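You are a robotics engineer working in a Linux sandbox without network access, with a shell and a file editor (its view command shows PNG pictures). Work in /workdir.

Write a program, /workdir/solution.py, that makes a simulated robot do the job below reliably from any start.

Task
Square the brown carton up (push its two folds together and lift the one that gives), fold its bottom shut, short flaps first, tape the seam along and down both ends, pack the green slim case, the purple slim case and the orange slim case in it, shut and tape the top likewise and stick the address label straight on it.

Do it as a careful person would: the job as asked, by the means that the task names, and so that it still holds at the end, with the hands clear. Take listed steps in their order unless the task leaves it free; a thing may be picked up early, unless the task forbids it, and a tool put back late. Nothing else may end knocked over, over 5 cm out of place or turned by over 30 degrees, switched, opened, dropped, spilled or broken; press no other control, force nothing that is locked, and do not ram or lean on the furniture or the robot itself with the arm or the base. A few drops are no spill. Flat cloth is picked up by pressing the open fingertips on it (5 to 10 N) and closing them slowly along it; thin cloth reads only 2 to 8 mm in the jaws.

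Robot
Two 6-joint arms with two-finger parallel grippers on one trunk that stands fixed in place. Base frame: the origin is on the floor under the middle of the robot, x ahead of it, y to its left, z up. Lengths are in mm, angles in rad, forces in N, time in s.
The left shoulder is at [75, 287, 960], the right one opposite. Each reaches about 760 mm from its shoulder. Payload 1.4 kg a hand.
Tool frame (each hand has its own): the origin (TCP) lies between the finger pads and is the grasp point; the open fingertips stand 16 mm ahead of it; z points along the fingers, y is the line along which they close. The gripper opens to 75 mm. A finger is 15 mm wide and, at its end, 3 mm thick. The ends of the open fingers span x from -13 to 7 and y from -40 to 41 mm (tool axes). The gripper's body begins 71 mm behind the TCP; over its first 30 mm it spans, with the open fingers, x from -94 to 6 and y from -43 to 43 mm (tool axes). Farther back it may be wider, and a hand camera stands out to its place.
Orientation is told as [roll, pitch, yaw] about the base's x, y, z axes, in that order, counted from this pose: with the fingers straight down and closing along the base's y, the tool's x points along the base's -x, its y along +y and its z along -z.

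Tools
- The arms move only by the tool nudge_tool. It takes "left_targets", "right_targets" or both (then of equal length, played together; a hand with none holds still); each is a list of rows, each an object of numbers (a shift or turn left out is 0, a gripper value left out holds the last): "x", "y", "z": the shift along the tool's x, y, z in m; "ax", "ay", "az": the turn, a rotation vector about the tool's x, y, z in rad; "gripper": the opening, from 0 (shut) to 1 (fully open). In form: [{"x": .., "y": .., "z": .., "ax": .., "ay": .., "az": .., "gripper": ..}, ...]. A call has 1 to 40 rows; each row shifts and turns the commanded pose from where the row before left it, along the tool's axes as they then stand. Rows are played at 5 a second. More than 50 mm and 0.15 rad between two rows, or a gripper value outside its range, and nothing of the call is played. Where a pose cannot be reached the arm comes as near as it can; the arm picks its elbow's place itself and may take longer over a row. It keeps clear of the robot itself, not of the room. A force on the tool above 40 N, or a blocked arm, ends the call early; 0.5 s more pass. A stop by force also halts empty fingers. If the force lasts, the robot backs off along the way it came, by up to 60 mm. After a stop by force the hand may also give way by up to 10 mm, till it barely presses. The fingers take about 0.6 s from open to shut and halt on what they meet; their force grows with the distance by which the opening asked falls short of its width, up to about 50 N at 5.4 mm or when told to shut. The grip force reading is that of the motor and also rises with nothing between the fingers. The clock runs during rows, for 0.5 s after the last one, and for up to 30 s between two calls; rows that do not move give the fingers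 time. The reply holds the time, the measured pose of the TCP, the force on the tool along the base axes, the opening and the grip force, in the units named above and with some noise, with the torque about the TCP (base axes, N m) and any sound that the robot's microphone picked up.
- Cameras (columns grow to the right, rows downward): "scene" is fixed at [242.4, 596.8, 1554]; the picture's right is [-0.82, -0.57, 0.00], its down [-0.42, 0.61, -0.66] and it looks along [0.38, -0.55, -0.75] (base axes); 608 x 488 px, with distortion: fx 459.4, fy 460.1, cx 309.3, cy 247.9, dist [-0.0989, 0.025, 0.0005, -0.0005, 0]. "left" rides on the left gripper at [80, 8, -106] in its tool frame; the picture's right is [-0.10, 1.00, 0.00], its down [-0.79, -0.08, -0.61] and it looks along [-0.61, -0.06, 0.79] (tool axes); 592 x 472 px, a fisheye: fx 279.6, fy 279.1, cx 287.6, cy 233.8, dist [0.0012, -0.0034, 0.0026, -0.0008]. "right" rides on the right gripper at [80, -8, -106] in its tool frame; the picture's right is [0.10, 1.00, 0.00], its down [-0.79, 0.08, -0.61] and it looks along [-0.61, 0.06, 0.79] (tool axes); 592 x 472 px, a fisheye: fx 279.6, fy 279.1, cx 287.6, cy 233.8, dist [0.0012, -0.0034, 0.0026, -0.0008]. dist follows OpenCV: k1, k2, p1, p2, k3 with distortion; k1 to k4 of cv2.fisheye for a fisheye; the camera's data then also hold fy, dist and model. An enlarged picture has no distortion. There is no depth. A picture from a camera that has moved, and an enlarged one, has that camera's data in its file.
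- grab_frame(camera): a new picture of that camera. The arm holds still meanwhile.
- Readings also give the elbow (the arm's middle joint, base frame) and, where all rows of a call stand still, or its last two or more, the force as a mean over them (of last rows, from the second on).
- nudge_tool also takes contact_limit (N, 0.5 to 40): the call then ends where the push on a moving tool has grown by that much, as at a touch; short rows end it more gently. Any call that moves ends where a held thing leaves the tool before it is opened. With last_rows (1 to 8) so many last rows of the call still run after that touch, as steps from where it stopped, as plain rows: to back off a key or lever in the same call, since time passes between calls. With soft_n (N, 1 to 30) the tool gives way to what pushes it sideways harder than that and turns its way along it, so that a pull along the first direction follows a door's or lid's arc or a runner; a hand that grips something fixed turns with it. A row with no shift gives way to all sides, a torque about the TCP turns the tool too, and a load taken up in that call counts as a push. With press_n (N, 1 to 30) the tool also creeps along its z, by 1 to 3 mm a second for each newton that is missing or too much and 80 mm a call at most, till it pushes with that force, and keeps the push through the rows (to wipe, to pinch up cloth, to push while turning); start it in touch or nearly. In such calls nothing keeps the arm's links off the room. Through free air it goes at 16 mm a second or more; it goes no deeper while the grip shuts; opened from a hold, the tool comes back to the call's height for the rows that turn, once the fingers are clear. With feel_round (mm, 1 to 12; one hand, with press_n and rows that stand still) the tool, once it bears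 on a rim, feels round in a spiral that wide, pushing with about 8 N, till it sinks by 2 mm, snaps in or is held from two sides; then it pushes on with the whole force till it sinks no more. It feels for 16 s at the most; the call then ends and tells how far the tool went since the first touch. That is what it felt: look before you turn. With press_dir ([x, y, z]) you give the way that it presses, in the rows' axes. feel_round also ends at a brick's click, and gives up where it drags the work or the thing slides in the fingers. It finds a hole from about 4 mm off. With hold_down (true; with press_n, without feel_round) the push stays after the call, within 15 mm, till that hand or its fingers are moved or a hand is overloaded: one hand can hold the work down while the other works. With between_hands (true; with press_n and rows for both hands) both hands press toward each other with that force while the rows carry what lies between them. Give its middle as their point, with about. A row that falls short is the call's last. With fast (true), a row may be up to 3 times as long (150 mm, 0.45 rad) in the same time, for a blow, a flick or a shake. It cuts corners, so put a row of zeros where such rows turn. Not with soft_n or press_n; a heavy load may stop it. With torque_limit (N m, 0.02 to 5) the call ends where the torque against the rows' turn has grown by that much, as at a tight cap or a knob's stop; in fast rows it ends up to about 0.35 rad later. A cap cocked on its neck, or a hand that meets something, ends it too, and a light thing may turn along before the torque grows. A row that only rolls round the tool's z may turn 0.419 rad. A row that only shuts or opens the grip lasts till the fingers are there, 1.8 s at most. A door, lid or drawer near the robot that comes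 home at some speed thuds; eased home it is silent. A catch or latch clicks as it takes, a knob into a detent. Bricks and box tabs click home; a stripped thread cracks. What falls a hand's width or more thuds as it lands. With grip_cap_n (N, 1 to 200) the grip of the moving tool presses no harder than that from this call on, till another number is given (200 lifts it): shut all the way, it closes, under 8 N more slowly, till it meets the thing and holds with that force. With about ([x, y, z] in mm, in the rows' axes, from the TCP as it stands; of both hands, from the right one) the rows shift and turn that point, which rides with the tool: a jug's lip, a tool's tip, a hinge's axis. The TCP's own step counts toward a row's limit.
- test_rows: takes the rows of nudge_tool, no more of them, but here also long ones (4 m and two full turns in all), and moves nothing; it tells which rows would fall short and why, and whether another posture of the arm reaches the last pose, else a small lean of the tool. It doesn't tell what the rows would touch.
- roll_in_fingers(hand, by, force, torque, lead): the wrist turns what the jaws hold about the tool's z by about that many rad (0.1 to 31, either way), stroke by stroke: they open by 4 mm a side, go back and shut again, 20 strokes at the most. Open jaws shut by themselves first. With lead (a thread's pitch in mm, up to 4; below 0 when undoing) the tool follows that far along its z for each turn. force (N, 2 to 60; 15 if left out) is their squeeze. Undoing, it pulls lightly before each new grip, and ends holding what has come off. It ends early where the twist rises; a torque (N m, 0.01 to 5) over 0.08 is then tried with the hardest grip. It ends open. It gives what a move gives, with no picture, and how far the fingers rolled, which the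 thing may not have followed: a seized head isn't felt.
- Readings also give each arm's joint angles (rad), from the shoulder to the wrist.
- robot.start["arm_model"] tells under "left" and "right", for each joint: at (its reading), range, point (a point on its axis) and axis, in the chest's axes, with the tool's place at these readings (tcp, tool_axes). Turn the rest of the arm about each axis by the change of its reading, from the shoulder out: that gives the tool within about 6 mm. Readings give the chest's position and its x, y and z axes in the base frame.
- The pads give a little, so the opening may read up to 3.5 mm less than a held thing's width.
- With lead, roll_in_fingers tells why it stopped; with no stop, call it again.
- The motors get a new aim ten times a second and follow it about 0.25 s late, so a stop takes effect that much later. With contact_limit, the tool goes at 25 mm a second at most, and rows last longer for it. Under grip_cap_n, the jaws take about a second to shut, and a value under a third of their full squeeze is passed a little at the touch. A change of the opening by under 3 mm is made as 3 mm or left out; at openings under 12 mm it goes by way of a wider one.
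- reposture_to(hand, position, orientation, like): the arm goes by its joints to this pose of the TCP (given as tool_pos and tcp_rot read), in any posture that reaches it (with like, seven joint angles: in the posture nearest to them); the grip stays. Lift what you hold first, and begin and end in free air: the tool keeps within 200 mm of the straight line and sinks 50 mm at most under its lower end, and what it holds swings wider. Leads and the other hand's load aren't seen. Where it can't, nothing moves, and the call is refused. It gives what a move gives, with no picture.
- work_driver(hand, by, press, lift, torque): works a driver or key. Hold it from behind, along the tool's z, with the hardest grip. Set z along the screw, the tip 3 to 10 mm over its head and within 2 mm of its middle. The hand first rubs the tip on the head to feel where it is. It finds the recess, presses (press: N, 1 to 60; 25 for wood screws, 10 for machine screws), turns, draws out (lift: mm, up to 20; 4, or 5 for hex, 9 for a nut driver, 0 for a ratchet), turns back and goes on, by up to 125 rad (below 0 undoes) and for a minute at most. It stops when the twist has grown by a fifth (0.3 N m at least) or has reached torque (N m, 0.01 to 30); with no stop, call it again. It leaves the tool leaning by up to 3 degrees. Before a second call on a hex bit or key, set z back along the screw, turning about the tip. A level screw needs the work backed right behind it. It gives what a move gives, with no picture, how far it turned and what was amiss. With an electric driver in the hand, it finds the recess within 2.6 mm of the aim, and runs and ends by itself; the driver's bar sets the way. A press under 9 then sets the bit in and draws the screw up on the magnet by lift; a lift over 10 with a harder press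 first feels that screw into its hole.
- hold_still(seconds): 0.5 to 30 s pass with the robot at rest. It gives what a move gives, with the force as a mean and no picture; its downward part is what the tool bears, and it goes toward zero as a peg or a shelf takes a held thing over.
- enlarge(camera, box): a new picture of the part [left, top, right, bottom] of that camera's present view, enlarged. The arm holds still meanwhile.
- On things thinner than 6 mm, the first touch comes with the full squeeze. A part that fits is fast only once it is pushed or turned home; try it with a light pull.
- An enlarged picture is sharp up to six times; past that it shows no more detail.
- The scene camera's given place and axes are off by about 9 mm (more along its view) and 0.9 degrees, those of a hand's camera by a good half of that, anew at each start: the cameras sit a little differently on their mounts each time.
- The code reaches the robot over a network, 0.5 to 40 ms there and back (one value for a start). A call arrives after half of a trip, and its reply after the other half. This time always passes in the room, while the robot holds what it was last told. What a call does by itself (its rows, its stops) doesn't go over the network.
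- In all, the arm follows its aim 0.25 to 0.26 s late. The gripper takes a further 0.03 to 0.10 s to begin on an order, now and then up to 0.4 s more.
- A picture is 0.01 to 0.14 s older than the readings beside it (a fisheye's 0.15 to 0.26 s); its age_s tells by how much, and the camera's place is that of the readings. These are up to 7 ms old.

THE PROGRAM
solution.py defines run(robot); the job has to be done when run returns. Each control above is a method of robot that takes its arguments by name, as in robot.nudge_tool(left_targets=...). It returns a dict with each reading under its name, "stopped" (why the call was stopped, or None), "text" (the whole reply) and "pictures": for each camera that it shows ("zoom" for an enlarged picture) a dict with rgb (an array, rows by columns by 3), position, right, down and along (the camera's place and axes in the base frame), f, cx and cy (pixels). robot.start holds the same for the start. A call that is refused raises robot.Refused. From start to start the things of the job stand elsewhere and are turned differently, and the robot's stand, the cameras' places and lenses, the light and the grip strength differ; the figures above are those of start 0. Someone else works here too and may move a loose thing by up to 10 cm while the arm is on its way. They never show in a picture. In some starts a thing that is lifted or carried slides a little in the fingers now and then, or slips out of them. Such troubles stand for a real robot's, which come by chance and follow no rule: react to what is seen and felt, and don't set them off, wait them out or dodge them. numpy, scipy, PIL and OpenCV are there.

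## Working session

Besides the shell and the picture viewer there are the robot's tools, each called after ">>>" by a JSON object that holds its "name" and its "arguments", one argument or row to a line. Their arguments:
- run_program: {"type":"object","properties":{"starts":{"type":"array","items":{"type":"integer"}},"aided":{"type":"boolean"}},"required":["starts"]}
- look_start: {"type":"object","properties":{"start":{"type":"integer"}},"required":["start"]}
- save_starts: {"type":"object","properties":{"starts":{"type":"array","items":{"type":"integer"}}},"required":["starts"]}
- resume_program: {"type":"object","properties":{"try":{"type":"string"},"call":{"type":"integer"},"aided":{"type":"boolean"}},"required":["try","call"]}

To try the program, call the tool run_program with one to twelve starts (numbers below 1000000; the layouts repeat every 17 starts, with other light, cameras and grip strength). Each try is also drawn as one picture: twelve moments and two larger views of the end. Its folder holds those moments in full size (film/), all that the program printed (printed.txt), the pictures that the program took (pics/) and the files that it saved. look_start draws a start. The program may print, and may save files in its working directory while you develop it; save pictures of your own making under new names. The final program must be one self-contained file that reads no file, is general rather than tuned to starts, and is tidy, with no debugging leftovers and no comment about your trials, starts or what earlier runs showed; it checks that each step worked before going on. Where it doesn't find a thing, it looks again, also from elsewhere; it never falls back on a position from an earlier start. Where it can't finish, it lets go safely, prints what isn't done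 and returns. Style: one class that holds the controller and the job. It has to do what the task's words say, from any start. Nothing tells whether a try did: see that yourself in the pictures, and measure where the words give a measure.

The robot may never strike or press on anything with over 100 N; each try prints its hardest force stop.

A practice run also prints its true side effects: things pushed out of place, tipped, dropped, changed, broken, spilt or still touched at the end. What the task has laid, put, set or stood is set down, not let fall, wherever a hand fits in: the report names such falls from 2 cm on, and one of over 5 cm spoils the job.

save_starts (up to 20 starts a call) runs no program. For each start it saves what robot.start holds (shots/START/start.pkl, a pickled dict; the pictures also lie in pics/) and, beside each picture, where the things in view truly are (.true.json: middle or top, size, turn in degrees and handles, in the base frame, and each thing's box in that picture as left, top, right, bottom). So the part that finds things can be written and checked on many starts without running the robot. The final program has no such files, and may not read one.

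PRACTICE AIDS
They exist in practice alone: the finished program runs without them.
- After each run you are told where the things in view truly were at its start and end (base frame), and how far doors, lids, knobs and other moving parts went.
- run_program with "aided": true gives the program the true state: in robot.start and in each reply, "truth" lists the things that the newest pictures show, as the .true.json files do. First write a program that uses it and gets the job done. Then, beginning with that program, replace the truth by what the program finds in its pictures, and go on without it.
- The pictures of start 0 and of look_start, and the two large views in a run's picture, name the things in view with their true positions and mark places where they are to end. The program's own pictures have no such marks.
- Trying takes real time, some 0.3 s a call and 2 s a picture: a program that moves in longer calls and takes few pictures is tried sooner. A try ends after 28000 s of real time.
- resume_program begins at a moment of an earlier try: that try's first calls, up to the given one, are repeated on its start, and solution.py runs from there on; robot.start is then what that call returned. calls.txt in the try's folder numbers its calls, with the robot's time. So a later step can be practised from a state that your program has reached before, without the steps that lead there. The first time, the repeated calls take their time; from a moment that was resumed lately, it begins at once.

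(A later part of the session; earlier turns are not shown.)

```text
truly, at the start (base frame, mm): brown carton middle [435.0, 235.0, 742.0], turned -90.0 degrees; green slim case middle [317.0, -175.0, 759.0], turned -90.0 degrees; brown carton inside top [390.0, 235.0, 828.0], turned -90.0 degrees; purple slim case middle [401.0, -175.0, 759.0], turned -90.0 degrees; orange slim case middle [485.0, -175.0, 759.0], turned -90.0 degrees; address label middle [605.0, -180.0, 815.0], turned -90.0 degrees; brown carton back bottom flap middle [341.0, 65.0, 752.0], turned to 0.0 degrees (shut 90.0, open 0.0); brown carton right bottom flap middle [345.0, 40.0, 745.0], turned to -0.0 degrees (shut 90.0, open 0.0); brown carton front bottom flap middle [341.0, 235.0, 742.0], turned to 0.0 degrees (shut 90.0, open 0.0); brown carton back wall middle [435.0, 65.0, 752.0], turned to 178.0 degrees (shut 90.0, open 0.0); brown carton left bottom flap middle [345.0, 260.0, 749.0], turned to 0.0 degrees (shut 90.0, open 0.0); brown carton right wall middle [435.0, 40.0, 745.0], turned to 2.0 degrees (shut 90.0, open 0.0); brown carton left wall middle [435.0, 260.0, 749.0], turned to 2.0 degrees (shut 90.0, open 0.0); brown carton back top flap middle [529.0, 65.0, 752.0], turned to 0.0 degrees (shut 90.0, open 0.0); brown carton front top flap middle [529.0, 235.0, 742.0], turned to 0.0 degrees (shut 90.0, open 0.0); brown carton left top flap middle [525.0, 260.0, 749.0], turned to 0.0 degrees (shut 90.0, open 0.0)
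truly, at the end (base frame, mm): brown carton middle [346.0, 135.0, 792.0], turned 24.0 degrees; address label middle [366.0, 91.0, 845.0], turned -66.0 degrees; brown carton left top flap middle [318.0, 29.0, 839.0], turned to 89.9 degrees (shut 90.0, open 0.0); brown carton back top flap middle [399.0, 16.0, 843.0], turned to 90.1 degrees (shut 90.0, open 0.0); brown carton left wall middle [278.0, 11.0, 792.0], turned to 89.6 degrees (shut 90.0, open 0.0); brown carton back wall middle [416.0, -23.0, 792.0], turned to 90.4 degrees (shut 90.0, open 0.0); red tape gun middle [473.0, 480.0, 769.0], turned 13.0 degrees; brown carton front top flap middle [363.0, 96.0, 843.0], turned to 90.2 degrees (shut 90.0, open 0.0); brown carton right top flap middle [444.0, 83.0, 839.0], turned to 89.9 degrees (shut 90.0, open 0.0)
truly, parts that move: brown carton back bottom flap turns from 90 (shut) to 0 (open) degrees: 0 at the start, -5.4 to 90.3 on the way, 90 at the end; brown carton right bottom flap turns from 90 (shut) to 0 (open) degrees: -0 at the start, -0.2 to 122.2 on the way, 89.8 at the end; brown carton front bottom flap turns from 90 (shut) to 0 (open) degrees: 0 at the start, -5.6 to 90.3 on the way, 90 at the end; brown carton back wall turns from 90 (shut) to 0 (open) degrees: 178 at the start, 45 to 178 on the way, 90.4 at the end; brown carton left bottom flap turns from 90 (shut) to 0 (open) degrees: 0 at the start, -0.4 to 114 on the way, 89.7 at the end; brown carton right wall turns from 90 (shut) to 0 (open) degrees: 2 at the start, 2 to 135 on the way, 89.6 at the end; brown carton left wall turns from 90 (shut) to 0 (open) degrees: 2 at the start, 2 to 135 on the way, 89.6 at the end; brown carton back top flap turns from 90 (shut) to 0 (open) degrees: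 0 at the start, -5.4 to 90.3 on the way, 90.1 at the end
The carton is packed, taped and labelled.

start 141: the program ran to its end; ended at 1426 s after 963 calls; force stops 0; side effects: none; picture: runs/138_start141/film.png
truly, at the start (base frame, mm): brown carton middle [489.0, 241.0, 742.0], turned -98.0 degrees; green slim case middle [329.0, -151.0, 759.0], turned -91.0 degrees; brown carton inside top [445.0, 247.0, 828.0], turned -98.0 degrees; purple slim case middle [409.0, -195.0, 759.0], turned -92.0 degrees; orange slim case middle [487.0, -153.0, 759.0], turned -88.0 degrees; address label middle [595.0, -196.0, 815.0], turned -56.0 degrees; brown carton back bottom flap middle [373.0, 85.0, 752.0], turned to 0.0 degrees (shut 90.0, open 0.0); brown carton right bottom flap middle [374.0, 60.0, 745.0], turned to -0.0 degrees (shut 90.0, open 0.0); brown carton front bottom flap middle [396.0, 254.0, 742.0], turned to 0.0 degrees (shut 90.0, open 0.0); brown carton back wall middle [466.0, 73.0, 752.0], turned to 178.0 degrees (shut 90.0, open 0.0); brown carton left bottom flap middle [403.0, 278.0, 749.0], turned to 0.0 degrees (shut 90.0, open 0.0); brown carton left wall middle [492.0, 266.0, 749.0], turned to 2.0 degrees (shut 90.0, open 0.0); brown carton back top flap middle [559.0, 61.0, 752.0], turned to 0.0 degrees (shut 90.0, open 0.0); label feeder middle [616.0, -181.0, 777.0], turned -56.0 degrees; brown carton front top flap middle [582.0, 229.0, 742.0], turned to 0.0 degrees (shut 90.0, open 0.0); brown carton left top flap middle [581.0, 255.0, 749.0], turned to 0.0 degrees (shut 90.0, open 0.0)
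truly, at the end (base frame, mm): brown carton middle [363.0, 138.0, 792.0], turned 23.0 degrees; address label middle [378.0, 96.0, 845.0], turned -66.0 degrees; brown carton left top flap middle [334.0, 32.0, 839.0], turned to 89.9 degrees (shut 90.0, open 0.0); brown carton left wall middle [295.0, 14.0, 792.0], turned to 89.7 degrees (shut 90.0, open 0.0); brown carton back top flap middle [415.0, 19.0, 843.0], turned to 90.1 degrees (shut 90.0, open 0.0); brown carton back wall middle [432.0, -21.0, 792.0], turned to 90.3 degrees (shut 90.0, open 0.0); red tape gun middle [493.0, 506.0, 769.0], turned 16.0 degrees; brown carton front top flap middle [380.0, 99.0, 843.0], turned to 90.2 degrees (shut 90.0, open 0.0); label feeder middle [616.0, -181.0, 777.0], turned -56.0 degrees; brown carton right top flap middle [460.0, 85.0, 839.0], turned to 89.9 degrees (shut 90.0, open 0.0)
truly, parts that move: brown carton back bottom flap turns from 90 (shut) to 0 (open) degrees: 0 at the start, -6.5 to 90.3 on the way, 90 at the end; brown carton right bottom flap turns from 90 (shut) to 0 (open) degrees: -0 at the start, -0 to 119 on the way, 89.7 at the end; brown carton front bottom flap turns from 90 (shut) to 0 (open) degrees: 0 at the start, -6.4 to 90.3 on the way, 90 at the end; brown carton back wall turns from 90 (shut) to 0 (open) degrees: 178 at the start, 46.4 to 178 on the way, 90.3 at the end; brown carton left bottom flap turns from 90 (shut) to 0 (open) degrees: 0 at the start, -0.4 to 113.6 on the way, 89.7 at the end; brown carton left wall turns from 90 (shut) to 0 (open) degrees: 2 at the start, 2 to 133.6 on the way, 89.7 at the end; brown carton back top flap turns from 90 (shut) to 0 (open) degrees: 0 at the start, -7.1 to 90.3 on the way, 90.1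 at the end; brown carton front top flap turns from 90 (shut) to 0 (open) degrees: 0 at the start, -7.5 to 90.3 on the way, 90.2 at the end
The carton is packed, taped and labelled.

start 142: the program ran to its end; ended at 1381 s after 948 calls; force stops 0; side effects: none; picture: runs/138_start142/film.png
truly, at the start (base frame, mm): brown carton middle [514.0, 188.0, 742.0], turned -97.0 degrees; green slim case middle [299.0, -258.0, 759.0], turned -104.0 degrees; brown carton inside top [470.0, 194.0, 828.0], turned -97.0 degrees; purple slim case middle [405.0, -214.0, 759.0], turned -85.0 degrees; orange slim case middle [536.0, -206.0, 759.0], turned -105.0 degrees; address label middle [666.0, -165.0, 815.0], turned -115.0 degrees; brown carton back bottom flap middle [400.0, 31.0, 752.0], turned to 0.0 degrees (shut 90.0, open 0.0); brown carton front bottom flap middle [421.0, 200.0, 742.0], turned to 0.0 degrees (shut 90.0, open 0.0); brown carton left bottom flap middle [428.0, 224.0, 749.0], turned to 0.0 degrees (shut 90.0, open 0.0); brown carton back wall middle [493.0, 20.0, 752.0], turned to 178.0 degrees (shut 90.0, open 0.0); brown carton left wall middle [517.0, 213.0, 749.0], turned to 2.0 degrees (shut 90.0, open 0.0); brown carton back top flap middle [586.0, 8.0, 752.0], turned to 0.0 degrees (shut 90.0, open 0.0); brown carton front top flap middle [607.0, 177.0, 742.0], turned to 0.0 degrees (shut 90.0, open 0.0); brown carton left top flap middle [606.0, 202.0, 749.0], turned to 0.0 degrees (shut 90.0, open 0.0)
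truly, at the end (base frame, mm): brown carton middle [350.0, 169.0, 792.0], turned 24.0 degrees; address label middle [366.0, 122.0, 845.0], turned -66.0 degrees; red tape gun middle [440.0, 497.0, 769.0], turned 23.0 degrees; brown carton left top flap middle [323.0, 62.0, 839.0], turned to 89.9 degrees (shut 90.0, open 0.0); brown carton left wall middle [283.0, 44.0, 792.0], turned to 89.9 degrees (shut 90.0, open 0.0); brown carton back top flap middle [403.0, 50.0, 843.0], turned to 90.1 degrees (shut 90.0, open 0.0); brown carton back wall middle [421.0, 11.0, 792.0], turned to 90.1 degrees (shut 90.0, open 0.0); brown carton front top flap middle [368.0, 130.0, 843.0], turned to 90.2 degrees (shut 90.0, open 0.0)
truly, parts that move: brown carton back bottom flap turns from 90 (shut) to 0 (open) degrees: 0 at the start, -5.5 to 90.3 on the way, 90 at the end; brown carton front bottom flap turns from 90 (shut) to 0 (open) degrees: 0 at the start, -6 to 90.3 on the way, 90 at the end; brown carton left bottom flap turns from 90 (shut) to 0 (open) degrees: 0 at the start, 0 to 115.1 on the way, 89.7 at the end; brown carton back wall turns from 90 (shut) to 0 (open) degrees: 178 at the start, 45 to 178 on the way, 90.1 at the end; brown carton left wall turns from 90 (shut) to 0 (open) degrees: 2 at the start, 2 to 135 on the way, 89.9 at the end; brown carton back top flap turns from 90 (shut) to 0 (open) degrees: 0 at the start, -6 to 90.3 on the way, 90.1 at the end; brown carton front top flap turns from 90 (shut) to 0 (open) degrees: 0 at the start, -7.4 to 90.3 on the way, 90.2 at the end; brown carton left top flap turns from 90 (shut) to 0 (open) degrees: 0 at the start, -2.2 to 120.4 on the way, 89.9 at the end
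The carton is packed, taped and labelled.

start 143: the program ran to its end; ended at 1703 s after 1046 calls; force stops 0; side effects: none; picture: runs/138_start143/film.png
truly, at the start (base frame, mm): brown carton middle [429.0, 213.0, 742.0], turned -95.0 degrees; green slim case middle [267.0, -225.0, 759.0], turned -90.0 degrees; brown carton inside top [385.0, 217.0, 828.0], turned -95.0 degrees; purple slim case middle [351.0, -225.0, 759.0], turned -90.0 degrees; orange slim case middle [435.0, -225.0, 759.0], turned -90.0 degrees; address label middle [555.0, -230.0, 815.0], turned -90.0 degrees; brown carton back bottom flap middle [320.0, 53.0, 752.0], turned to 0.0 degrees (shut 90.0, open 0.0); brown carton right bottom flap middle [322.0, 28.0, 745.0], turned to -0.0 degrees (shut 90.0, open 0.0); brown carton front bottom flap middle [336.0, 222.0, 742.0], turned to 0.0 degrees (shut 90.0, open 0.0); brown carton back wall middle [413.0, 44.0, 752.0], turned to 178.0 degrees (shut 90.0, open 0.0); brown carton left bottom flap middle [342.0, 247.0, 749.0], turned to 0.0 degrees (shut 90.0, open 0.0); brown carton right wall middle [411.0, 19.0, 745.0], turned to 2.0 degrees (shut 90.0, open 0.0); brown carton left wall middle [432.0, 238.0, 749.0], turned to 2.0 degrees (shut 90.0, open 0.0); brown carton back top flap middle [507.0, 35.0, 752.0], turned to 0.0 degrees (shut 90.0, open 0.0); brown carton front top flap middle [523.0, 204.0, 742.0], turned to 0.0 degrees (shut 90.0, open 0.0); brown carton left top flap middle [521.0, 230.0, 749.0], turned to 0.0 degrees (shut 90.0, open 0.0)
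truly, at the end (base frame, mm): brown carton middle [355.0, 145.0, 792.0], turned 23.0 degrees; address label middle [555.0, -230.0, 815.0], turned -90.0 degrees; brown carton left top flap middle [326.0, 39.0, 839.0], turned to 90.0 degrees (shut 90.0, open 0.0); brown carton back top flap middle [407.0, 26.0, 843.0], turned to 90.2 degrees (shut 90.0, open 0.0); brown carton left wall middle [287.0, 21.0, 792.0], turned to 89.7 degrees (shut 90.0, open 0.0); red tape gun middle [424.0, 258.0, 767.0], turned 140.0 degrees; brown carton back wall middle [424.0, -14.0, 792.0], turned to 90.3 degrees (shut 90.0, open 0.0); label feeder middle [581.0, -230.0, 777.0], turned -90.0 degrees; brown carton front top flap middle [372.0, 106.0, 843.0], turned to 90.2 degrees (shut 90.0, open 0.0); brown carton right top flap middle [452.0, 93.0, 839.0], turned to 90.0 degrees (shut 90.0, open 0.0)
truly, parts that move: brown carton back bottom flap turns from 90 (shut) to 0 (open) degrees: 0 at the start, -7.2 to 90.3 on the way, 89.8 at the end; brown carton right bottom flap turns from 90 (shut) to 0 (open) degrees: -0 at the start, -0.4 to 118.4 on the way, 89.8 at the end; brown carton front bottom flap turns from 90 (shut) to 0 (open) degrees: 0 at the start, -7.2 to 90.3 on the way, 90 at the end; brown carton back wall turns from 90 (shut) to 0 (open) degrees: 178 at the start, 45.3 to 178 on the way, 90.3 at the end; brown carton left bottom flap turns from 90 (shut) to 0 (open) degrees: 0 at the start, -0.3 to 113.1 on the way, 89.7 at the end; brown carton right wall turns from 90 (shut) to 0 (open) degrees: 2 at the start, 2 to 134.7 on the way, 89.7 at the end; brown carton left wall turns from 90 (shut) to 0 (open) degrees: 2 at the start, 2 to 134.7 on the way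, 89.7 at the end; brown carton back top flap turns from 90 (shut) to 0 (open) degrees: 0 at the start, -6.2 to 90.3 on the way, 90.2 at the end
Trouble: the arms were stopped: stopped in row 7 (left hand): the held thing left the tool; the commanded pose is now the measured one.
Trouble: the tape gun was not found.
Trouble: the tape gun was not found.
Trouble: the tape gun was not found.
Trouble: the tape gun was not found.
Trouble: the tape gun was not found.
Trouble: the tape gun was not found.
Trouble: the tape gun was not found.
Trouble: the tape gun was not found.
Trouble: the tape gun was not found.
Trouble: the tape gun was not found.
Trouble: the tape gun was not found.
Not done: shutting and taping the top, sticking the label on, putting the tape gun back.

start 144: the program ran to its end; ended at 415 s after 215 calls; force stops 0; side effects: none; picture: runs/138_start144/film.png
truly, at the start (base frame, mm): green slim case middle [320.0, -18.0, 759.0], turned -43.0 degrees; brown carton inside top [215.0, 376.0, 828.0], turned -76.0 degrees; purple slim case middle [402.0, 20.0, 759.0], turned -39.0 degrees; orange slim case middle [565.0, 44.0, 759.0], turned 174.0 degrees; address label middle [470.0, 218.0, 815.0], turned -76.0 degrees; brown carton right bottom flap middle [217.0, 176.0, 745.0], turned to -0.0 degrees (shut 90.0, open 0.0); brown carton back bottom flap middle [207.0, 199.0, 752.0], turned to 0.0 degrees (shut 90.0, open 0.0); brown carton back wall middle [298.0, 222.0, 752.0], turned to 178.0 degrees (shut 90.0, open 0.0); brown carton back top flap middle [389.0, 244.0, 752.0], turned to 0.0 degrees (shut 90.0, open 0.0); brown carton left wall middle [252.0, 411.0, 749.0], turned to 2.0 degrees (shut 90.0, open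 0.0); brown carton front top flap middle [349.0, 409.0, 742.0], turned to 0.0 degrees (shut 90.0, open 0.0); brown carton left top flap middle [340.0, 432.0, 749.0], turned to 0.0 degrees (shut 90.0, open 0.0); brown carton left bottom flap middle [165.0, 390.0, 749.0], turned to 0.0 degrees (shut 90.0, open 0.0); brown carton front bottom flap middle [167.0, 365.0, 742.0], turned to 0.0 degrees (shut 90.0, open 0.0); label feeder middle [496.0, 224.0, 777.0], turned -76.0 degrees; leaflet middle [490.0, 528.0, 873.0], turned -46.0 degrees
truly, at the end (base frame, mm): green slim case middle [320.0, -18.0, 759.0], turned -43.0 degrees; brown carton inside top [215.0, 376.0, 828.0], turned -76.0 degrees; purple slim case middle [402.0, 20.0, 759.0], turned -39.0 degrees; orange slim case middle [565.0, 44.0, 759.0], turned 174.0 degrees; address label middle [470.0, 218.0, 815.0], turned -76.0 degrees; brown carton left wall middle [252.0, 411.0, 749.0], turned to 2.0 degrees (shut 90.0, open 0.0); brown carton left bottom flap middle [165.0, 390.0, 749.0], turned to 0.0 degrees (shut 90.0, open 0.0); brown carton front bottom flap middle [167.0, 365.0, 742.0], turned to 0.0 degrees (shut 90.0, open 0.0); brown carton left top flap middle [340.0, 432.0, 749.0], turned to 0.0 degrees (shut 90.0, open 0.0); brown carton front top flap middle [349.0, 409.0, 742.0], turned to 0.0 degrees (shut 90.0, open 0.0); leaflet middle [490.0, 528.0, 873.0], turned -46.0 degrees; red tape gun middle [19.0, 613.0, 769.0], turned 50.0 degrees; brown carton back wall middle [298.0, 222.0, 752.0], turned to 178.0 degrees (shut 90.0, open 0.0); brown carton back bottom flap middle [207.0, 199.0, 752.0], turned to 0.0 degrees (shut 90.0, open 0.0); brown carton back top flap middle [389.0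, 244.0, 752.0], turned to 0.0 degrees (shut 90.0, open 0.0); brown carton right wall middle [304.0, 197.0, 745.0], turned to 2.0 degrees (shut 90.0, open 0.0)
truly, parts that move: brown carton right bottom flap turns from 90 (shut) to 0 (open) degrees: -0 at the start, -0 to -0 on the way, -0 at the end; brown carton back bottom flap turns from 90 (shut) to 0 (open) degrees: 0 at the start, 0 to 0 on the way, 0 at the end; brown carton back wall turns from 90 (shut) to 0 (open) degrees: 178 at the start, 178 to 178 on the way, 178 at the end; brown carton back top flap turns from 90 (shut) to 0 (open) degrees: 0 at the start, 0 to 0 on the way, 0 at the end; brown carton left wall turns from 90 (shut) to 0 (open) degrees: 2 at the start, 2 to 2 on the way, 2 at the end; brown carton front top flap turns from 90 (shut) to 0 (open) degrees: 0 at the start, 0 to 0 on the way, 0 at the end; brown carton left top flap turns from 90 (shut) to 0 (open) degrees: 0 at the start, 0 to 0 on the way, 0 at the end; brown carton left bottom flap turns from 90 (shut) to 0 (open) degrees: 0 at the start, 0 to 0 on the way, 0 at the end
Trouble: the tape gun was not found.
Trouble: the tape gun was not found.
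Trouble: the tape gun was not found.
Trouble: the tape gun was not found.
Trouble: the tape gun was not found.
Trouble: the tape gun was not found.
Not done: finding the things, squaring the carton up, shutting and taping the bottom, turning the carton over, packing the cases, shutting and taping the top, sticking the label on.

start 145: the program ran to its end; ended at 1290 s after 843 calls; force stops 0; side effects: none; picture: runs/138_start145/film.png
truly, at the start (base frame, mm): green slim case middle [353.0, -253.0, 759.0], turned -96.0 degrees; brown carton inside top [480.0, 176.0, 828.0], turned -117.0 degrees; purple slim case middle [445.0, -263.0, 759.0], turned -79.0 degrees; orange slim case middle [582.0, -227.0, 759.0], turned -90.0 degrees; address label middle [727.0, -215.0, 815.0], turned -111.0 degrees; brown carton back bottom flap middle [358.0, 48.0, 752.0], turned to 0.0 degrees (shut 90.0, open 0.0); brown carton right bottom flap middle [350.0, 24.0, 745.0], turned to -0.0 degrees (shut 90.0, open 0.0); brown carton back wall middle [441.0, 5.0, 752.0], turned to 178.0 degrees (shut 90.0, open 0.0); brown carton front bottom flap middle [436.0, 199.0, 742.0], turned to 0.0 degrees (shut 90.0, open 0.0); brown carton right wall middle [429.0, -17.0, 745.0], turned to 2.0 degrees (shut 90.0, open 0.0); brown carton left bottom flap middle [451.0, 220.0, 749.0], turned to 0.0 degrees (shut 90.0, open 0.0); brown carton left wall middle [531.0, 178.0, 749.0], turned to 2.0 degrees (shut 90.0, open 0.0); brown carton right top flap middle [509.0, -59.0, 745.0], turned to -0.0 degrees (shut 90.0, open 0.0); brown carton back top flap middle [524.0, -38.0, 752.0], turned to 0.0 degrees (shut 90.0, open 0.0); brown carton front top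 flap middle [603.0, 113.0, 742.0], turned to 0.0 degrees (shut 90.0, open 0.0); brown carton left top flap middle [611.0, 137.0, 749.0], turned to 0.0 degrees (shut 90.0, open 0.0)
truly, at the end (base frame, mm): brown carton middle [355.0, 145.0, 792.0], turned 26.0 degrees; address label middle [372.0, 107.0, 845.0], turned -66.0 degrees; brown carton left top flap middle [331.0, 37.0, 839.0], turned to 89.9 degrees (shut 90.0, open 0.0); brown carton left wall middle [293.0, 18.0, 792.0], turned to 89.9 degrees (shut 90.0, open 0.0); brown carton back top flap middle [412.0, 27.0, 843.0], turned to 90.1 degrees (shut 90.0, open 0.0); brown carton back wall middle [431.0, -11.0, 792.0], turned to 90.1 degrees (shut 90.0, open 0.0); brown carton front top flap middle [374.0, 106.0, 843.0], turned to 90.2 degrees (shut 90.0, open 0.0); brown carton right top flap middle [455.0, 97.0, 839.0], turned to 89.9 degrees (shut 90.0, open 0.0)
truly, parts that move: brown carton back bottom flap turns from 90 (shut) to 0 (open) degrees: 0 at the start, -7 to 90.3 on the way, 90 at the end; brown carton right bottom flap turns from 90 (shut) to 0 (open) degrees: -0 at the start, -0.2 to 122.7 on the way, 89.7 at the end; brown carton back wall turns from 90 (shut) to 0 (open) degrees: 178 at the start, 45 to 178 on the way, 90.1 at the end; brown carton front bottom flap turns from 90 (shut) to 0 (open) degrees: 0 at the start, -6.4 to 90.3 on the way, 90 at the end; brown carton right wall turns from 90 (shut) to 0 (open) degrees: 2 at the start, 2 to 135 on the way, 89.9 at the end; brown carton left bottom flap turns from 90 (shut) to 0 (open) degrees: 0 at the start, -0.7 to 117.2 on the way, 89.7 at the end; brown carton left wall turns from 90 (shut) to 0 (open) degrees: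 2 at the start, 2 to 135 on the way, 89.9 at the end; brown carton right top flap turns from 90 (shut) to 0 (open) degrees: -0 at the start, -2.8 to 114.2 on the way, 89.9 at the end
The carton is packed, taped and labelled.

start 146: the program ran to its end; ended at 1332 s after 890 calls; force stops 0; side effects: none; picture: runs/138_start146/film.png
truly, at the start (base frame, mm): brown carton middle [504.0, 167.0, 742.0], turned -113.0 degrees; green slim case middle [377.0, -252.0, 759.0], turned 94.0 degrees; brown carton inside top [463.0, 184.0, 828.0], turned -113.0 degrees; purple slim case middle [458.0, -203.0, 759.0], turned -85.0 degrees; orange slim case middle [538.0, -222.0, 759.0], turned -88.0 degrees; address label middle [625.0, -260.0, 815.0], turned -83.0 degrees; brown carton back bottom flap middle [352.0, 47.0, 752.0], turned to 0.0 degrees (shut 90.0, open 0.0); brown carton right bottom flap middle [346.0, 22.0, 745.0], turned to -0.0 degrees (shut 90.0, open 0.0); brown carton back wall middle [439.0, 11.0, 752.0], turned to 178.0 degrees (shut 90.0, open 0.0); brown carton right wall middle [429.0, -13.0, 745.0], turned to 2.0 degrees (shut 90.0, open 0.0); brown carton front bottom flap middle [418.0, 203.0, 742.0], turned to 0.0 degrees (shut 90.0, open 0.0); brown carton left bottom flap middle [431.0, 225.0, 749.0], turned to 0.0 degrees (shut 90.0, open 0.0); brown carton back top flap middle [525.0, -26.0, 752.0], turned to 0.0 degrees (shut 90.0, open 0.0); brown carton left wall middle [514.0, 190.0, 749.0], turned to 2.0 degrees (shut 90.0, open 0.0); brown carton front top flap middle [591.0, 131.0, 742.0], turned to 0.0 degrees (shut 90.0, open 0.0); brown carton left top flap middle [597.0, 156.0, 749.0], turned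 to 0.0 degrees (shut 90.0, open 0.0)
truly, at the end (base frame, mm): brown carton middle [344.0, 147.0, 792.0], turned 24.0 degrees; address label middle [359.0, 104.0, 845.0], turned -65.0 degrees; brown carton left top flap middle [317.0, 40.0, 839.0], turned to 89.9 degrees (shut 90.0, open 0.0); brown carton back top flap middle [398.0, 28.0, 843.0], turned to 90.1 degrees (shut 90.0, open 0.0); brown carton left wall middle [278.0, 22.0, 792.0], turned to 89.6 degrees (shut 90.0, open 0.0); brown carton back wall middle [416.0, -12.0, 792.0], turned to 90.4 degrees (shut 90.0, open 0.0); brown carton front top flap middle [362.0, 107.0, 843.0], turned to 90.1 degrees (shut 90.0, open 0.0); brown carton right top flap middle [443.0, 95.0, 839.0], turned to 89.9 degrees (shut 90.0, open 0.0)
truly, parts that move: brown carton back bottom flap turns from 90 (shut) to 0 (open) degrees: 0 at the start, -6.6 to 90.3 on the way, 90.1 at the end; brown carton right bottom flap turns from 90 (shut) to 0 (open) degrees: -0 at the start, -0 to 121.9 on the way, 89.7 at the end; brown carton back wall turns from 90 (shut) to 0 (open) degrees: 178 at the start, 45 to 178 on the way, 90.4 at the end; brown carton right wall turns from 90 (shut) to 0 (open) degrees: 2 at the start, 2 to 135 on the way, 89.6 at the end; brown carton front bottom flap turns from 90 (shut) to 0 (open) degrees: 0 at the start, -6.1 to 90.3 on the way, 90 at the end; brown carton left bottom flap turns from 90 (shut) to 0 (open) degrees: 0 at the start, -1 to 115.5 on the way, 89.7 at the end; brown carton back top flap turns from 90 (shut) to 0 (open) degrees: 0 at the start, -5.9 to 90.3 on the way, 90.1 at the end; brown carton left wall turns from 90 (shut) to 0 (open) degrees: 2 at the start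, 2 to 135 on the way, 89.6 at the end
The carton is packed, taped and labelled.

start 147: the program ran to its end; ended at 1317 s after 870 calls; force stops 0; side effects: none; picture: runs/138_start147/film.png
truly, at the start (base frame, mm): green slim case middle [343.0, -229.0, 759.0], turned -107.0 degrees; brown carton inside top [519.0, 244.0, 828.0], turned -108.0 degrees; purple slim case middle [451.0, -175.0, 759.0], turned -90.0 degrees; orange slim case middle [535.0, -175.0, 759.0], turned -90.0 degrees; address label middle [655.0, -180.0, 815.0], turned -90.0 degrees; brown carton back bottom flap middle [421.0, 97.0, 752.0], turned to 0.0 degrees (shut 90.0, open 0.0); brown carton right bottom flap middle [417.0, 72.0, 745.0], turned to -0.0 degrees (shut 90.0, open 0.0); brown carton front bottom flap middle [472.0, 259.0, 742.0], turned to 0.0 degrees (shut 90.0, open 0.0); brown carton left bottom flap middle [484.0, 281.0, 749.0], turned to 0.0 degrees (shut 90.0, open 0.0); brown carton back wall middle [511.0, 68.0, 752.0], turned to 178.0 degrees (shut 90.0, open 0.0); brown carton right wall middle [503.0, 44.0, 745.0], turned to 2.0 degrees (shut 90.0, open 0.0); brown carton left wall middle [569.0, 254.0, 749.0], turned to 2.0 degrees (shut 90.0, open 0.0); brown carton back top flap middle [600.0, 40.0, 752.0], turned to 0.0 degrees (shut 90.0, open 0.0); brown carton right top flap middle [589.0, 17.0, 745.0], turned to -0.0 degrees (shut 90.0, open 0.0); brown carton front top flap middle [651.0, 202.0, 742.0], turned to 0.0 degrees (shut 90.0, open 0.0); brown carton left top flap middle [655.0, 227.0, 749.0], turned to 0.0 degrees (shut 90.0, open 0.0)
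truly, at the end (base frame, mm): brown carton middle [342.0, 144.0, 792.0], turned 29.0 degrees; address label middle [361.0, 104.0, 845.0], turned -62.0 degrees; brown carton left top flap middle [323.0, 35.0, 839.0], turned to 89.9 degrees (shut 90.0, open 0.0); brown carton left wall middle [285.0, 14.0, 792.0], turned to 90.2 degrees (shut 90.0, open 0.0); brown carton back top flap middle [404.0, 29.0, 843.0], turned to 90.1 degrees (shut 90.0, open 0.0); brown carton back wall middle [425.0, -9.0, 792.0], turned to 89.8 degrees (shut 90.0, open 0.0); brown carton front top flap middle [363.0, 106.0, 843.0], turned to 90.2 degrees (shut 90.0, open 0.0); red tape gun middle [514.0, 483.0, 769.0], turned 11.0 degrees; brown carton right top flap middle [444.0, 101.0, 839.0], turned to 89.9 degrees (shut 90.0, open 0.0)
truly, parts that move: brown carton back bottom flap turns from 90 (shut) to 0 (open) degrees: 0 at the start, -5.5 to 90.3 on the way, 90 at the end; brown carton right bottom flap turns from 90 (shut) to 0 (open) degrees: -0 at the start, -0 to 120.5 on the way, 89.8 at the end; brown carton front bottom flap turns from 90 (shut) to 0 (open) degrees: 0 at the start, -5.9 to 90.3 on the way, 90 at the end; brown carton left bottom flap turns from 90 (shut) to 0 (open) degrees: 0 at the start, -1 to 114.5 on the way, 89.7 at the end; brown carton back wall turns from 90 (shut) to 0 (open) degrees: 178 at the start, 45 to 178 on the way, 89.8 at the end; brown carton right wall turns from 90 (shut) to 0 (open) degrees: 2 at the start, 2 to 135 on the way, 90.2 at the end; brown carton left wall turns from 90 (shut) to 0 (open) degrees: 2 at the start, 2 to 135 on the way, 90.2 at the end; brown carton back top flap turns from 90 (shut) to 0 (open) degrees: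 0 at the start, -6 to 90.3 on the way, 90.1 at the end
The carton is packed, taped and labelled.

start 148: the program ran to its end; ended at 1452 s after 953 calls; force stops 0; side effects: none; picture: runs/138_start148/film.png
truly, at the start (base frame, mm): brown carton middle [471.0, 208.0, 742.0], turned -73.0 degrees; green slim case middle [318.0, -255.0, 759.0], turned 87.0 degrees; brown carton inside top [428.0, 195.0, 828.0], turned -73.0 degrees; purple slim case middle [437.0, -316.0, 759.0], turned -121.0 degrees; orange slim case middle [492.0, -133.0, 759.0], turned 26.0 degrees; address label middle [651.0, -179.0, 815.0], turned -50.0 degrees; brown carton front bottom flap middle [381.0, 181.0, 742.0], turned to 0.0 degrees (shut 90.0, open 0.0); brown carton left bottom flap middle [378.0, 206.0, 749.0], turned to 0.0 degrees (shut 90.0, open 0.0); brown carton back bottom flap middle [431.0, 18.0, 752.0], turned to 0.0 degrees (shut 90.0, open 0.0); brown carton right bottom flap middle [442.0, -5.0, 745.0], turned to -0.0 degrees (shut 90.0, open 0.0); brown carton left wall middle [464.0, 232.0, 749.0], turned to 2.0 degrees (shut 90.0, open 0.0); brown carton back wall middle [520.0, 45.0, 752.0], turned to 178.0 degrees (shut 90.0, open 0.0); brown carton left top flap middle [550.0, 258.0, 749.0], turned to 0.0 degrees (shut 90.0, open 0.0); brown carton front top flap middle [561.0, 235.0, 742.0], turned to 0.0 degrees (shut 90.0, open 0.0); brown carton back top flap middle [610.0, 73.0, 752.0], turned to 0.0 degrees (shut 90.0, open 0.0); label feeder middle [671.0, -162.0, 777.0], turned -50.0 degrees
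truly, at the end (base frame, mm): brown carton middle [367.0, 126.0, 792.0], turned 21.0 degrees; address label middle [385.0, 75.0, 845.0], turned -69.0 degrees; brown carton left top flap middle [333.0, 20.0, 839.0], turned to 89.9 degrees (shut 90.0, open 0.0); brown carton back top flap middle [413.0, 4.0, 843.0], turned to 90.1 degrees (shut 90.0, open 0.0); brown carton left wall middle [293.0, 5.0, 792.0], turned to 89.9 degrees (shut 90.0, open 0.0); brown carton back wall middle [428.0, -37.0, 792.0], turned to 90.1 degrees (shut 90.0, open 0.0); red tape gun middle [494.0, 500.0, 769.0], turned 20.0 degrees; brown carton front top flap middle [382.0, 85.0, 843.0], turned to 90.1 degrees (shut 90.0, open 0.0); brown carton right top flap middle [462.0, 69.0, 839.0], turned to 89.9 degrees (shut 90.0, open 0.0)
truly, parts that move: brown carton front bottom flap turns from 90 (shut) to 0 (open) degrees: 0 at the start, -7.2 to 90.3 on the way, 90 at the end; brown carton left bottom flap turns from 90 (shut) to 0 (open) degrees: 0 at the start, -0.2 to 113.8 on the way, 89.7 at the end; brown carton back bottom flap turns from 90 (shut) to 0 (open) degrees: 0 at the start, -6.5 to 90.3 on the way, 90 at the end; brown carton right bottom flap turns from 90 (shut) to 0 (open) degrees: -0 at the start, -1.2 to 119.9 on the way, 89.7 at the end; brown carton left wall turns from 90 (shut) to 0 (open) degrees: 2 at the start, 2 to 132.3 on the way, 89.9 at the end; brown carton back wall turns from 90 (shut) to 0 (open) degrees: 178 at the start, 47.7 to 178 on the way, 90.1 at the end; brown carton left top flap turns from 90 (shut) to 0 (open) degrees: 0 at the start, -0.2 to 117.4 on the way, 89.9 at the end; brown carton front top flap turns from 90 (shut) to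 0 (open) degrees: 0 at the start, -7.7 to 90.3 on the way, 90.1 at the end
The carton is packed, taped and labelled.
```

```bash
cd /workdir; ls runs/138_start143/pics | grep png | sort -n | awk -F_ '$1>690' | head -70 | tr '\n' ' '; cat src/91_label.py
```

```text
691_scene.png 708_scene.png 709_left.png 720_scene.png 721_left.png 722_scene.png 723_left.png 725_scene.png 726_left.png 735_left.png 737_left.png 754_right.png 761_left.png 795_left.png 796_right.png 797_scene.png 800_left.png 801_right.png 802_scene.png 804_left.png 805_right.png 806_scene.png 808_left.png 809_right.png 810_scene.png 821_left.png 822_right.png 823_scene.png 826_left.png 827_right.png 828_scene.png 830_left.png 831_right.png 832_scene.png 834_left.png 835_right.png 836_scene.png 847_left.png 848_right.png 849_scene.png 852_left.png 853_right.png 854_scene.png 856_left.png 857_right.png 858_scene.png 860_left.png 861_right.png 862_scene.png 873_left.png 874_right.png 875_scene.png 878_left.png 879_right.png 880_scene.png 882_left.png 883_right.png 884_scene.png 886_left.png 887_right.png 888_scene.png 899_left.png 900_right.png 901_scene.png 904_left.png 905_right.png 906_scene.png 908_left.png 909_right.png 910_scene.png 
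    # ---- Labelling ----

    @staticmethod
    def pinch(p, ahead, pitch, grip=None):
        """The right hand's fingertips at p, one above the other, pointing ahead and down by `pitch`."""
        z, x = ahead * cos(pitch) - UP * sin(pitch), cross(ahead, UP)
        return Aim(p, np.column_stack([x, cross(z, x), z]), grip=grip)

    def at_feeder(self, back, up, pitch=20, grip=None):
        """The right hand at the end of the label that stands out from its feeder."""
        middle, ahead, _ = axes_of(self.places['address label'])
        middle[2] = self.table + 75 + up
        return self.pinch(middle - (42 + back) * ahead, ahead, pitch, grip)

    def on_label(self, along, aside, height):
        middle, u, v = self.box()
        return Aim(middle + along * u + (43 + aside) * v + (52.5 + height) * UP, leaned(v, 15 * v - 8 * u), grip=0)

    def clear_feeder(self):
        """Slides the carton to the left if it stands where the right hand has to be to take the label."""

        def room(aside):
            parcel = self.places['carton'][:4] + (0, aside, 0, 0)
            return min(0, *(self.clearance('right', self.at_feeder(*stage, 30), parcel=parcel) for stage in ((35, 8, 25), (0, 0, 20))))

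        if aside := max(range(0, int(max(195 - self.places['carton'][1], 1)), 25), key=room):
            self.slide_gun(self.gun_home)
            self.bring(self.places['carton'][[0, 1, 3]] + (0, aside + 12, 0), 20)

    def take_label(self):
        """Pinches the label's free end and peels it off."""
        self.come_to(lambda: self.find('address label'), lambda _: {'right': self.at_feeder(40, 60, 45, 30)})
        self.go('right', self.at_feeder(35, 8, 25))
        self.settle('right', within=2)
        self.go('right', self.at_feeder(0, 0), step=10)
        self.settle('right', within=2)
        self.grip(['right'], 0)
        self.held['right'] = 'address label'
        self.go('right', *(self.at_feeder(*stage) for stage in ((0, 12), (5, 40, 25), (15, 80, 30), (25, 130, 30))), step=8)

    def put_label_back(self):
        self.go('right', self.at_feeder(0, 130, 30), by_joints=True)
        self.go('right', self.at_feeder(0, 50, 25), self.at_feeder(0, 4), step=8)
        self.grip(['right'], 20)
        self.go('right', self.at_feeder(40, 4), self.at_feeder(40, 130, 45), step=10)

    def label_in_fingers(self):
        """How far the label is shifted and twisted in the fingers."""
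        p, R = forward('right', self.joints('right'))

        def see(shots):
            shots = [dict(shot, screens=[]) for shot in shots]
            for some in shots, shots[:1], shots[1:]:
                sits, quality = fit(some, 'white', lambda *sits: [held_label(*sits) @ R.T + p], ZERO, (4, 4, 3), 110)
                if quality > .55:
                    return sits

        sits = self.search(see, ('scene', 'left'))
        if sits is None:
            self.held['right'] = None
            raise RuntimeError('the label is not in the fingers')
        return sits

    def lay_label(self):
        """Lays the label along the seam on the left flap, far end first."""
        aside = along = twist = 0.

        def over_place(back, height, grip=None):
            middle, u, v = self.box()
            aim = self.pinch(middle - (42 + back) * u + 43 * v + (52.5 + height) * UP, u, 30, grip)
            return aim._replace(R=aim.R @ turn(Y, -twist), at=TIP + (aside, 0, along))

        self.find_carton(SHUT, cameras=('scene', 'left'))
        self.go('right', shifted(over_place(0, 115), -130 * self.box()[2]), over_place(0, 95))
        self.find_carton(cameras=('scene', 'left'))
        self.go('left', self.on_label(120, -40, 125), by_joints=True, rest=2)
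        aside, along, twist = self.label_in_fingers()
        self.go('right', over_place(-12, 80))
        self.settle('right', within=1.5)
        self.go('right', over_place(-14, 58), over_place(-4, 35), over_place(0, 14), step=8)
        self.go('left', self.on_label(35, 30, 70), by_joints=True)
        self.touch({'left': self.on_label(35, 0, 10)}, -UP, 6)
        self.go('right', over_place(0, 19, 14), rest=4)
        self.held['right'], self.labelled = None, True
        self.go('right', over_place(15, 16), over_place(40, 16), step=6)
        self.go('right', over_place(50, 60), shifted(over_place(30, 120), -120 * self.box()[2]))
        self.lift_off('left')
        self.park('right')

    def press_label(self):
        """Presses the label down all over, from its middle line outward."""
        self.go('left', self.on_label(35, 0, 60), by_joints=True)
        self.touch({'left': self.on_label(35, 0, 10)}, -UP, 6)
        top = self.on_carton('left')[2]
        self.lift_off('left', by=15 * UP)
        for aside, way in (0, -1), (-26, 1), (26, -1):
            dabs = [self.on_label(way * along, aside, top) for along in (-45, -22, 0, 22, 45)]
            self.go('left', *(shifted(dab, up * UP, force=-force * UP) for dab in dabs
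                              for up, force in ((12, 0), (0, 0), (0, 7), (0, 7), (0, 0), (12, 0))), step=12)
        self.retreat('left')
        self.park('left')

    def label_is_on(self):
        """Looks whether the label lies on the carton's top, in line with its edges."""
        shots, carton, (middle, _, v) = self.looks(), self.places['carton'], self.box()
        place, quality = fit(shots, 'white', label_shape, np.r_[middle + 43 * v - 22.5 * UP, carton[3]], (10, 10, 0, 3), 130)
        shots = [dict(shot, screens=label_shape(*place)) for shot in shots]
        carton, shown = fit(shots, 'card', standing_shape, carton, STANDING_STEPS, 290)
        middle, u, v = axes_of(carton)
        on_top = (abs((place[:3] - middle) @ np.c_[u, v]) < (56, 54)).all()
        return min(quality, shown) > .6 and on_top and abs(place[3] - carton[3]) < 8

    def label(self):
        if not self.labelled:
            self.clear_feeder()
            self.take_label()
            self.lay_label()
        self.press_label()
        self.require(self.label_is_on(), 'the label does not lie straight on the carton')
```

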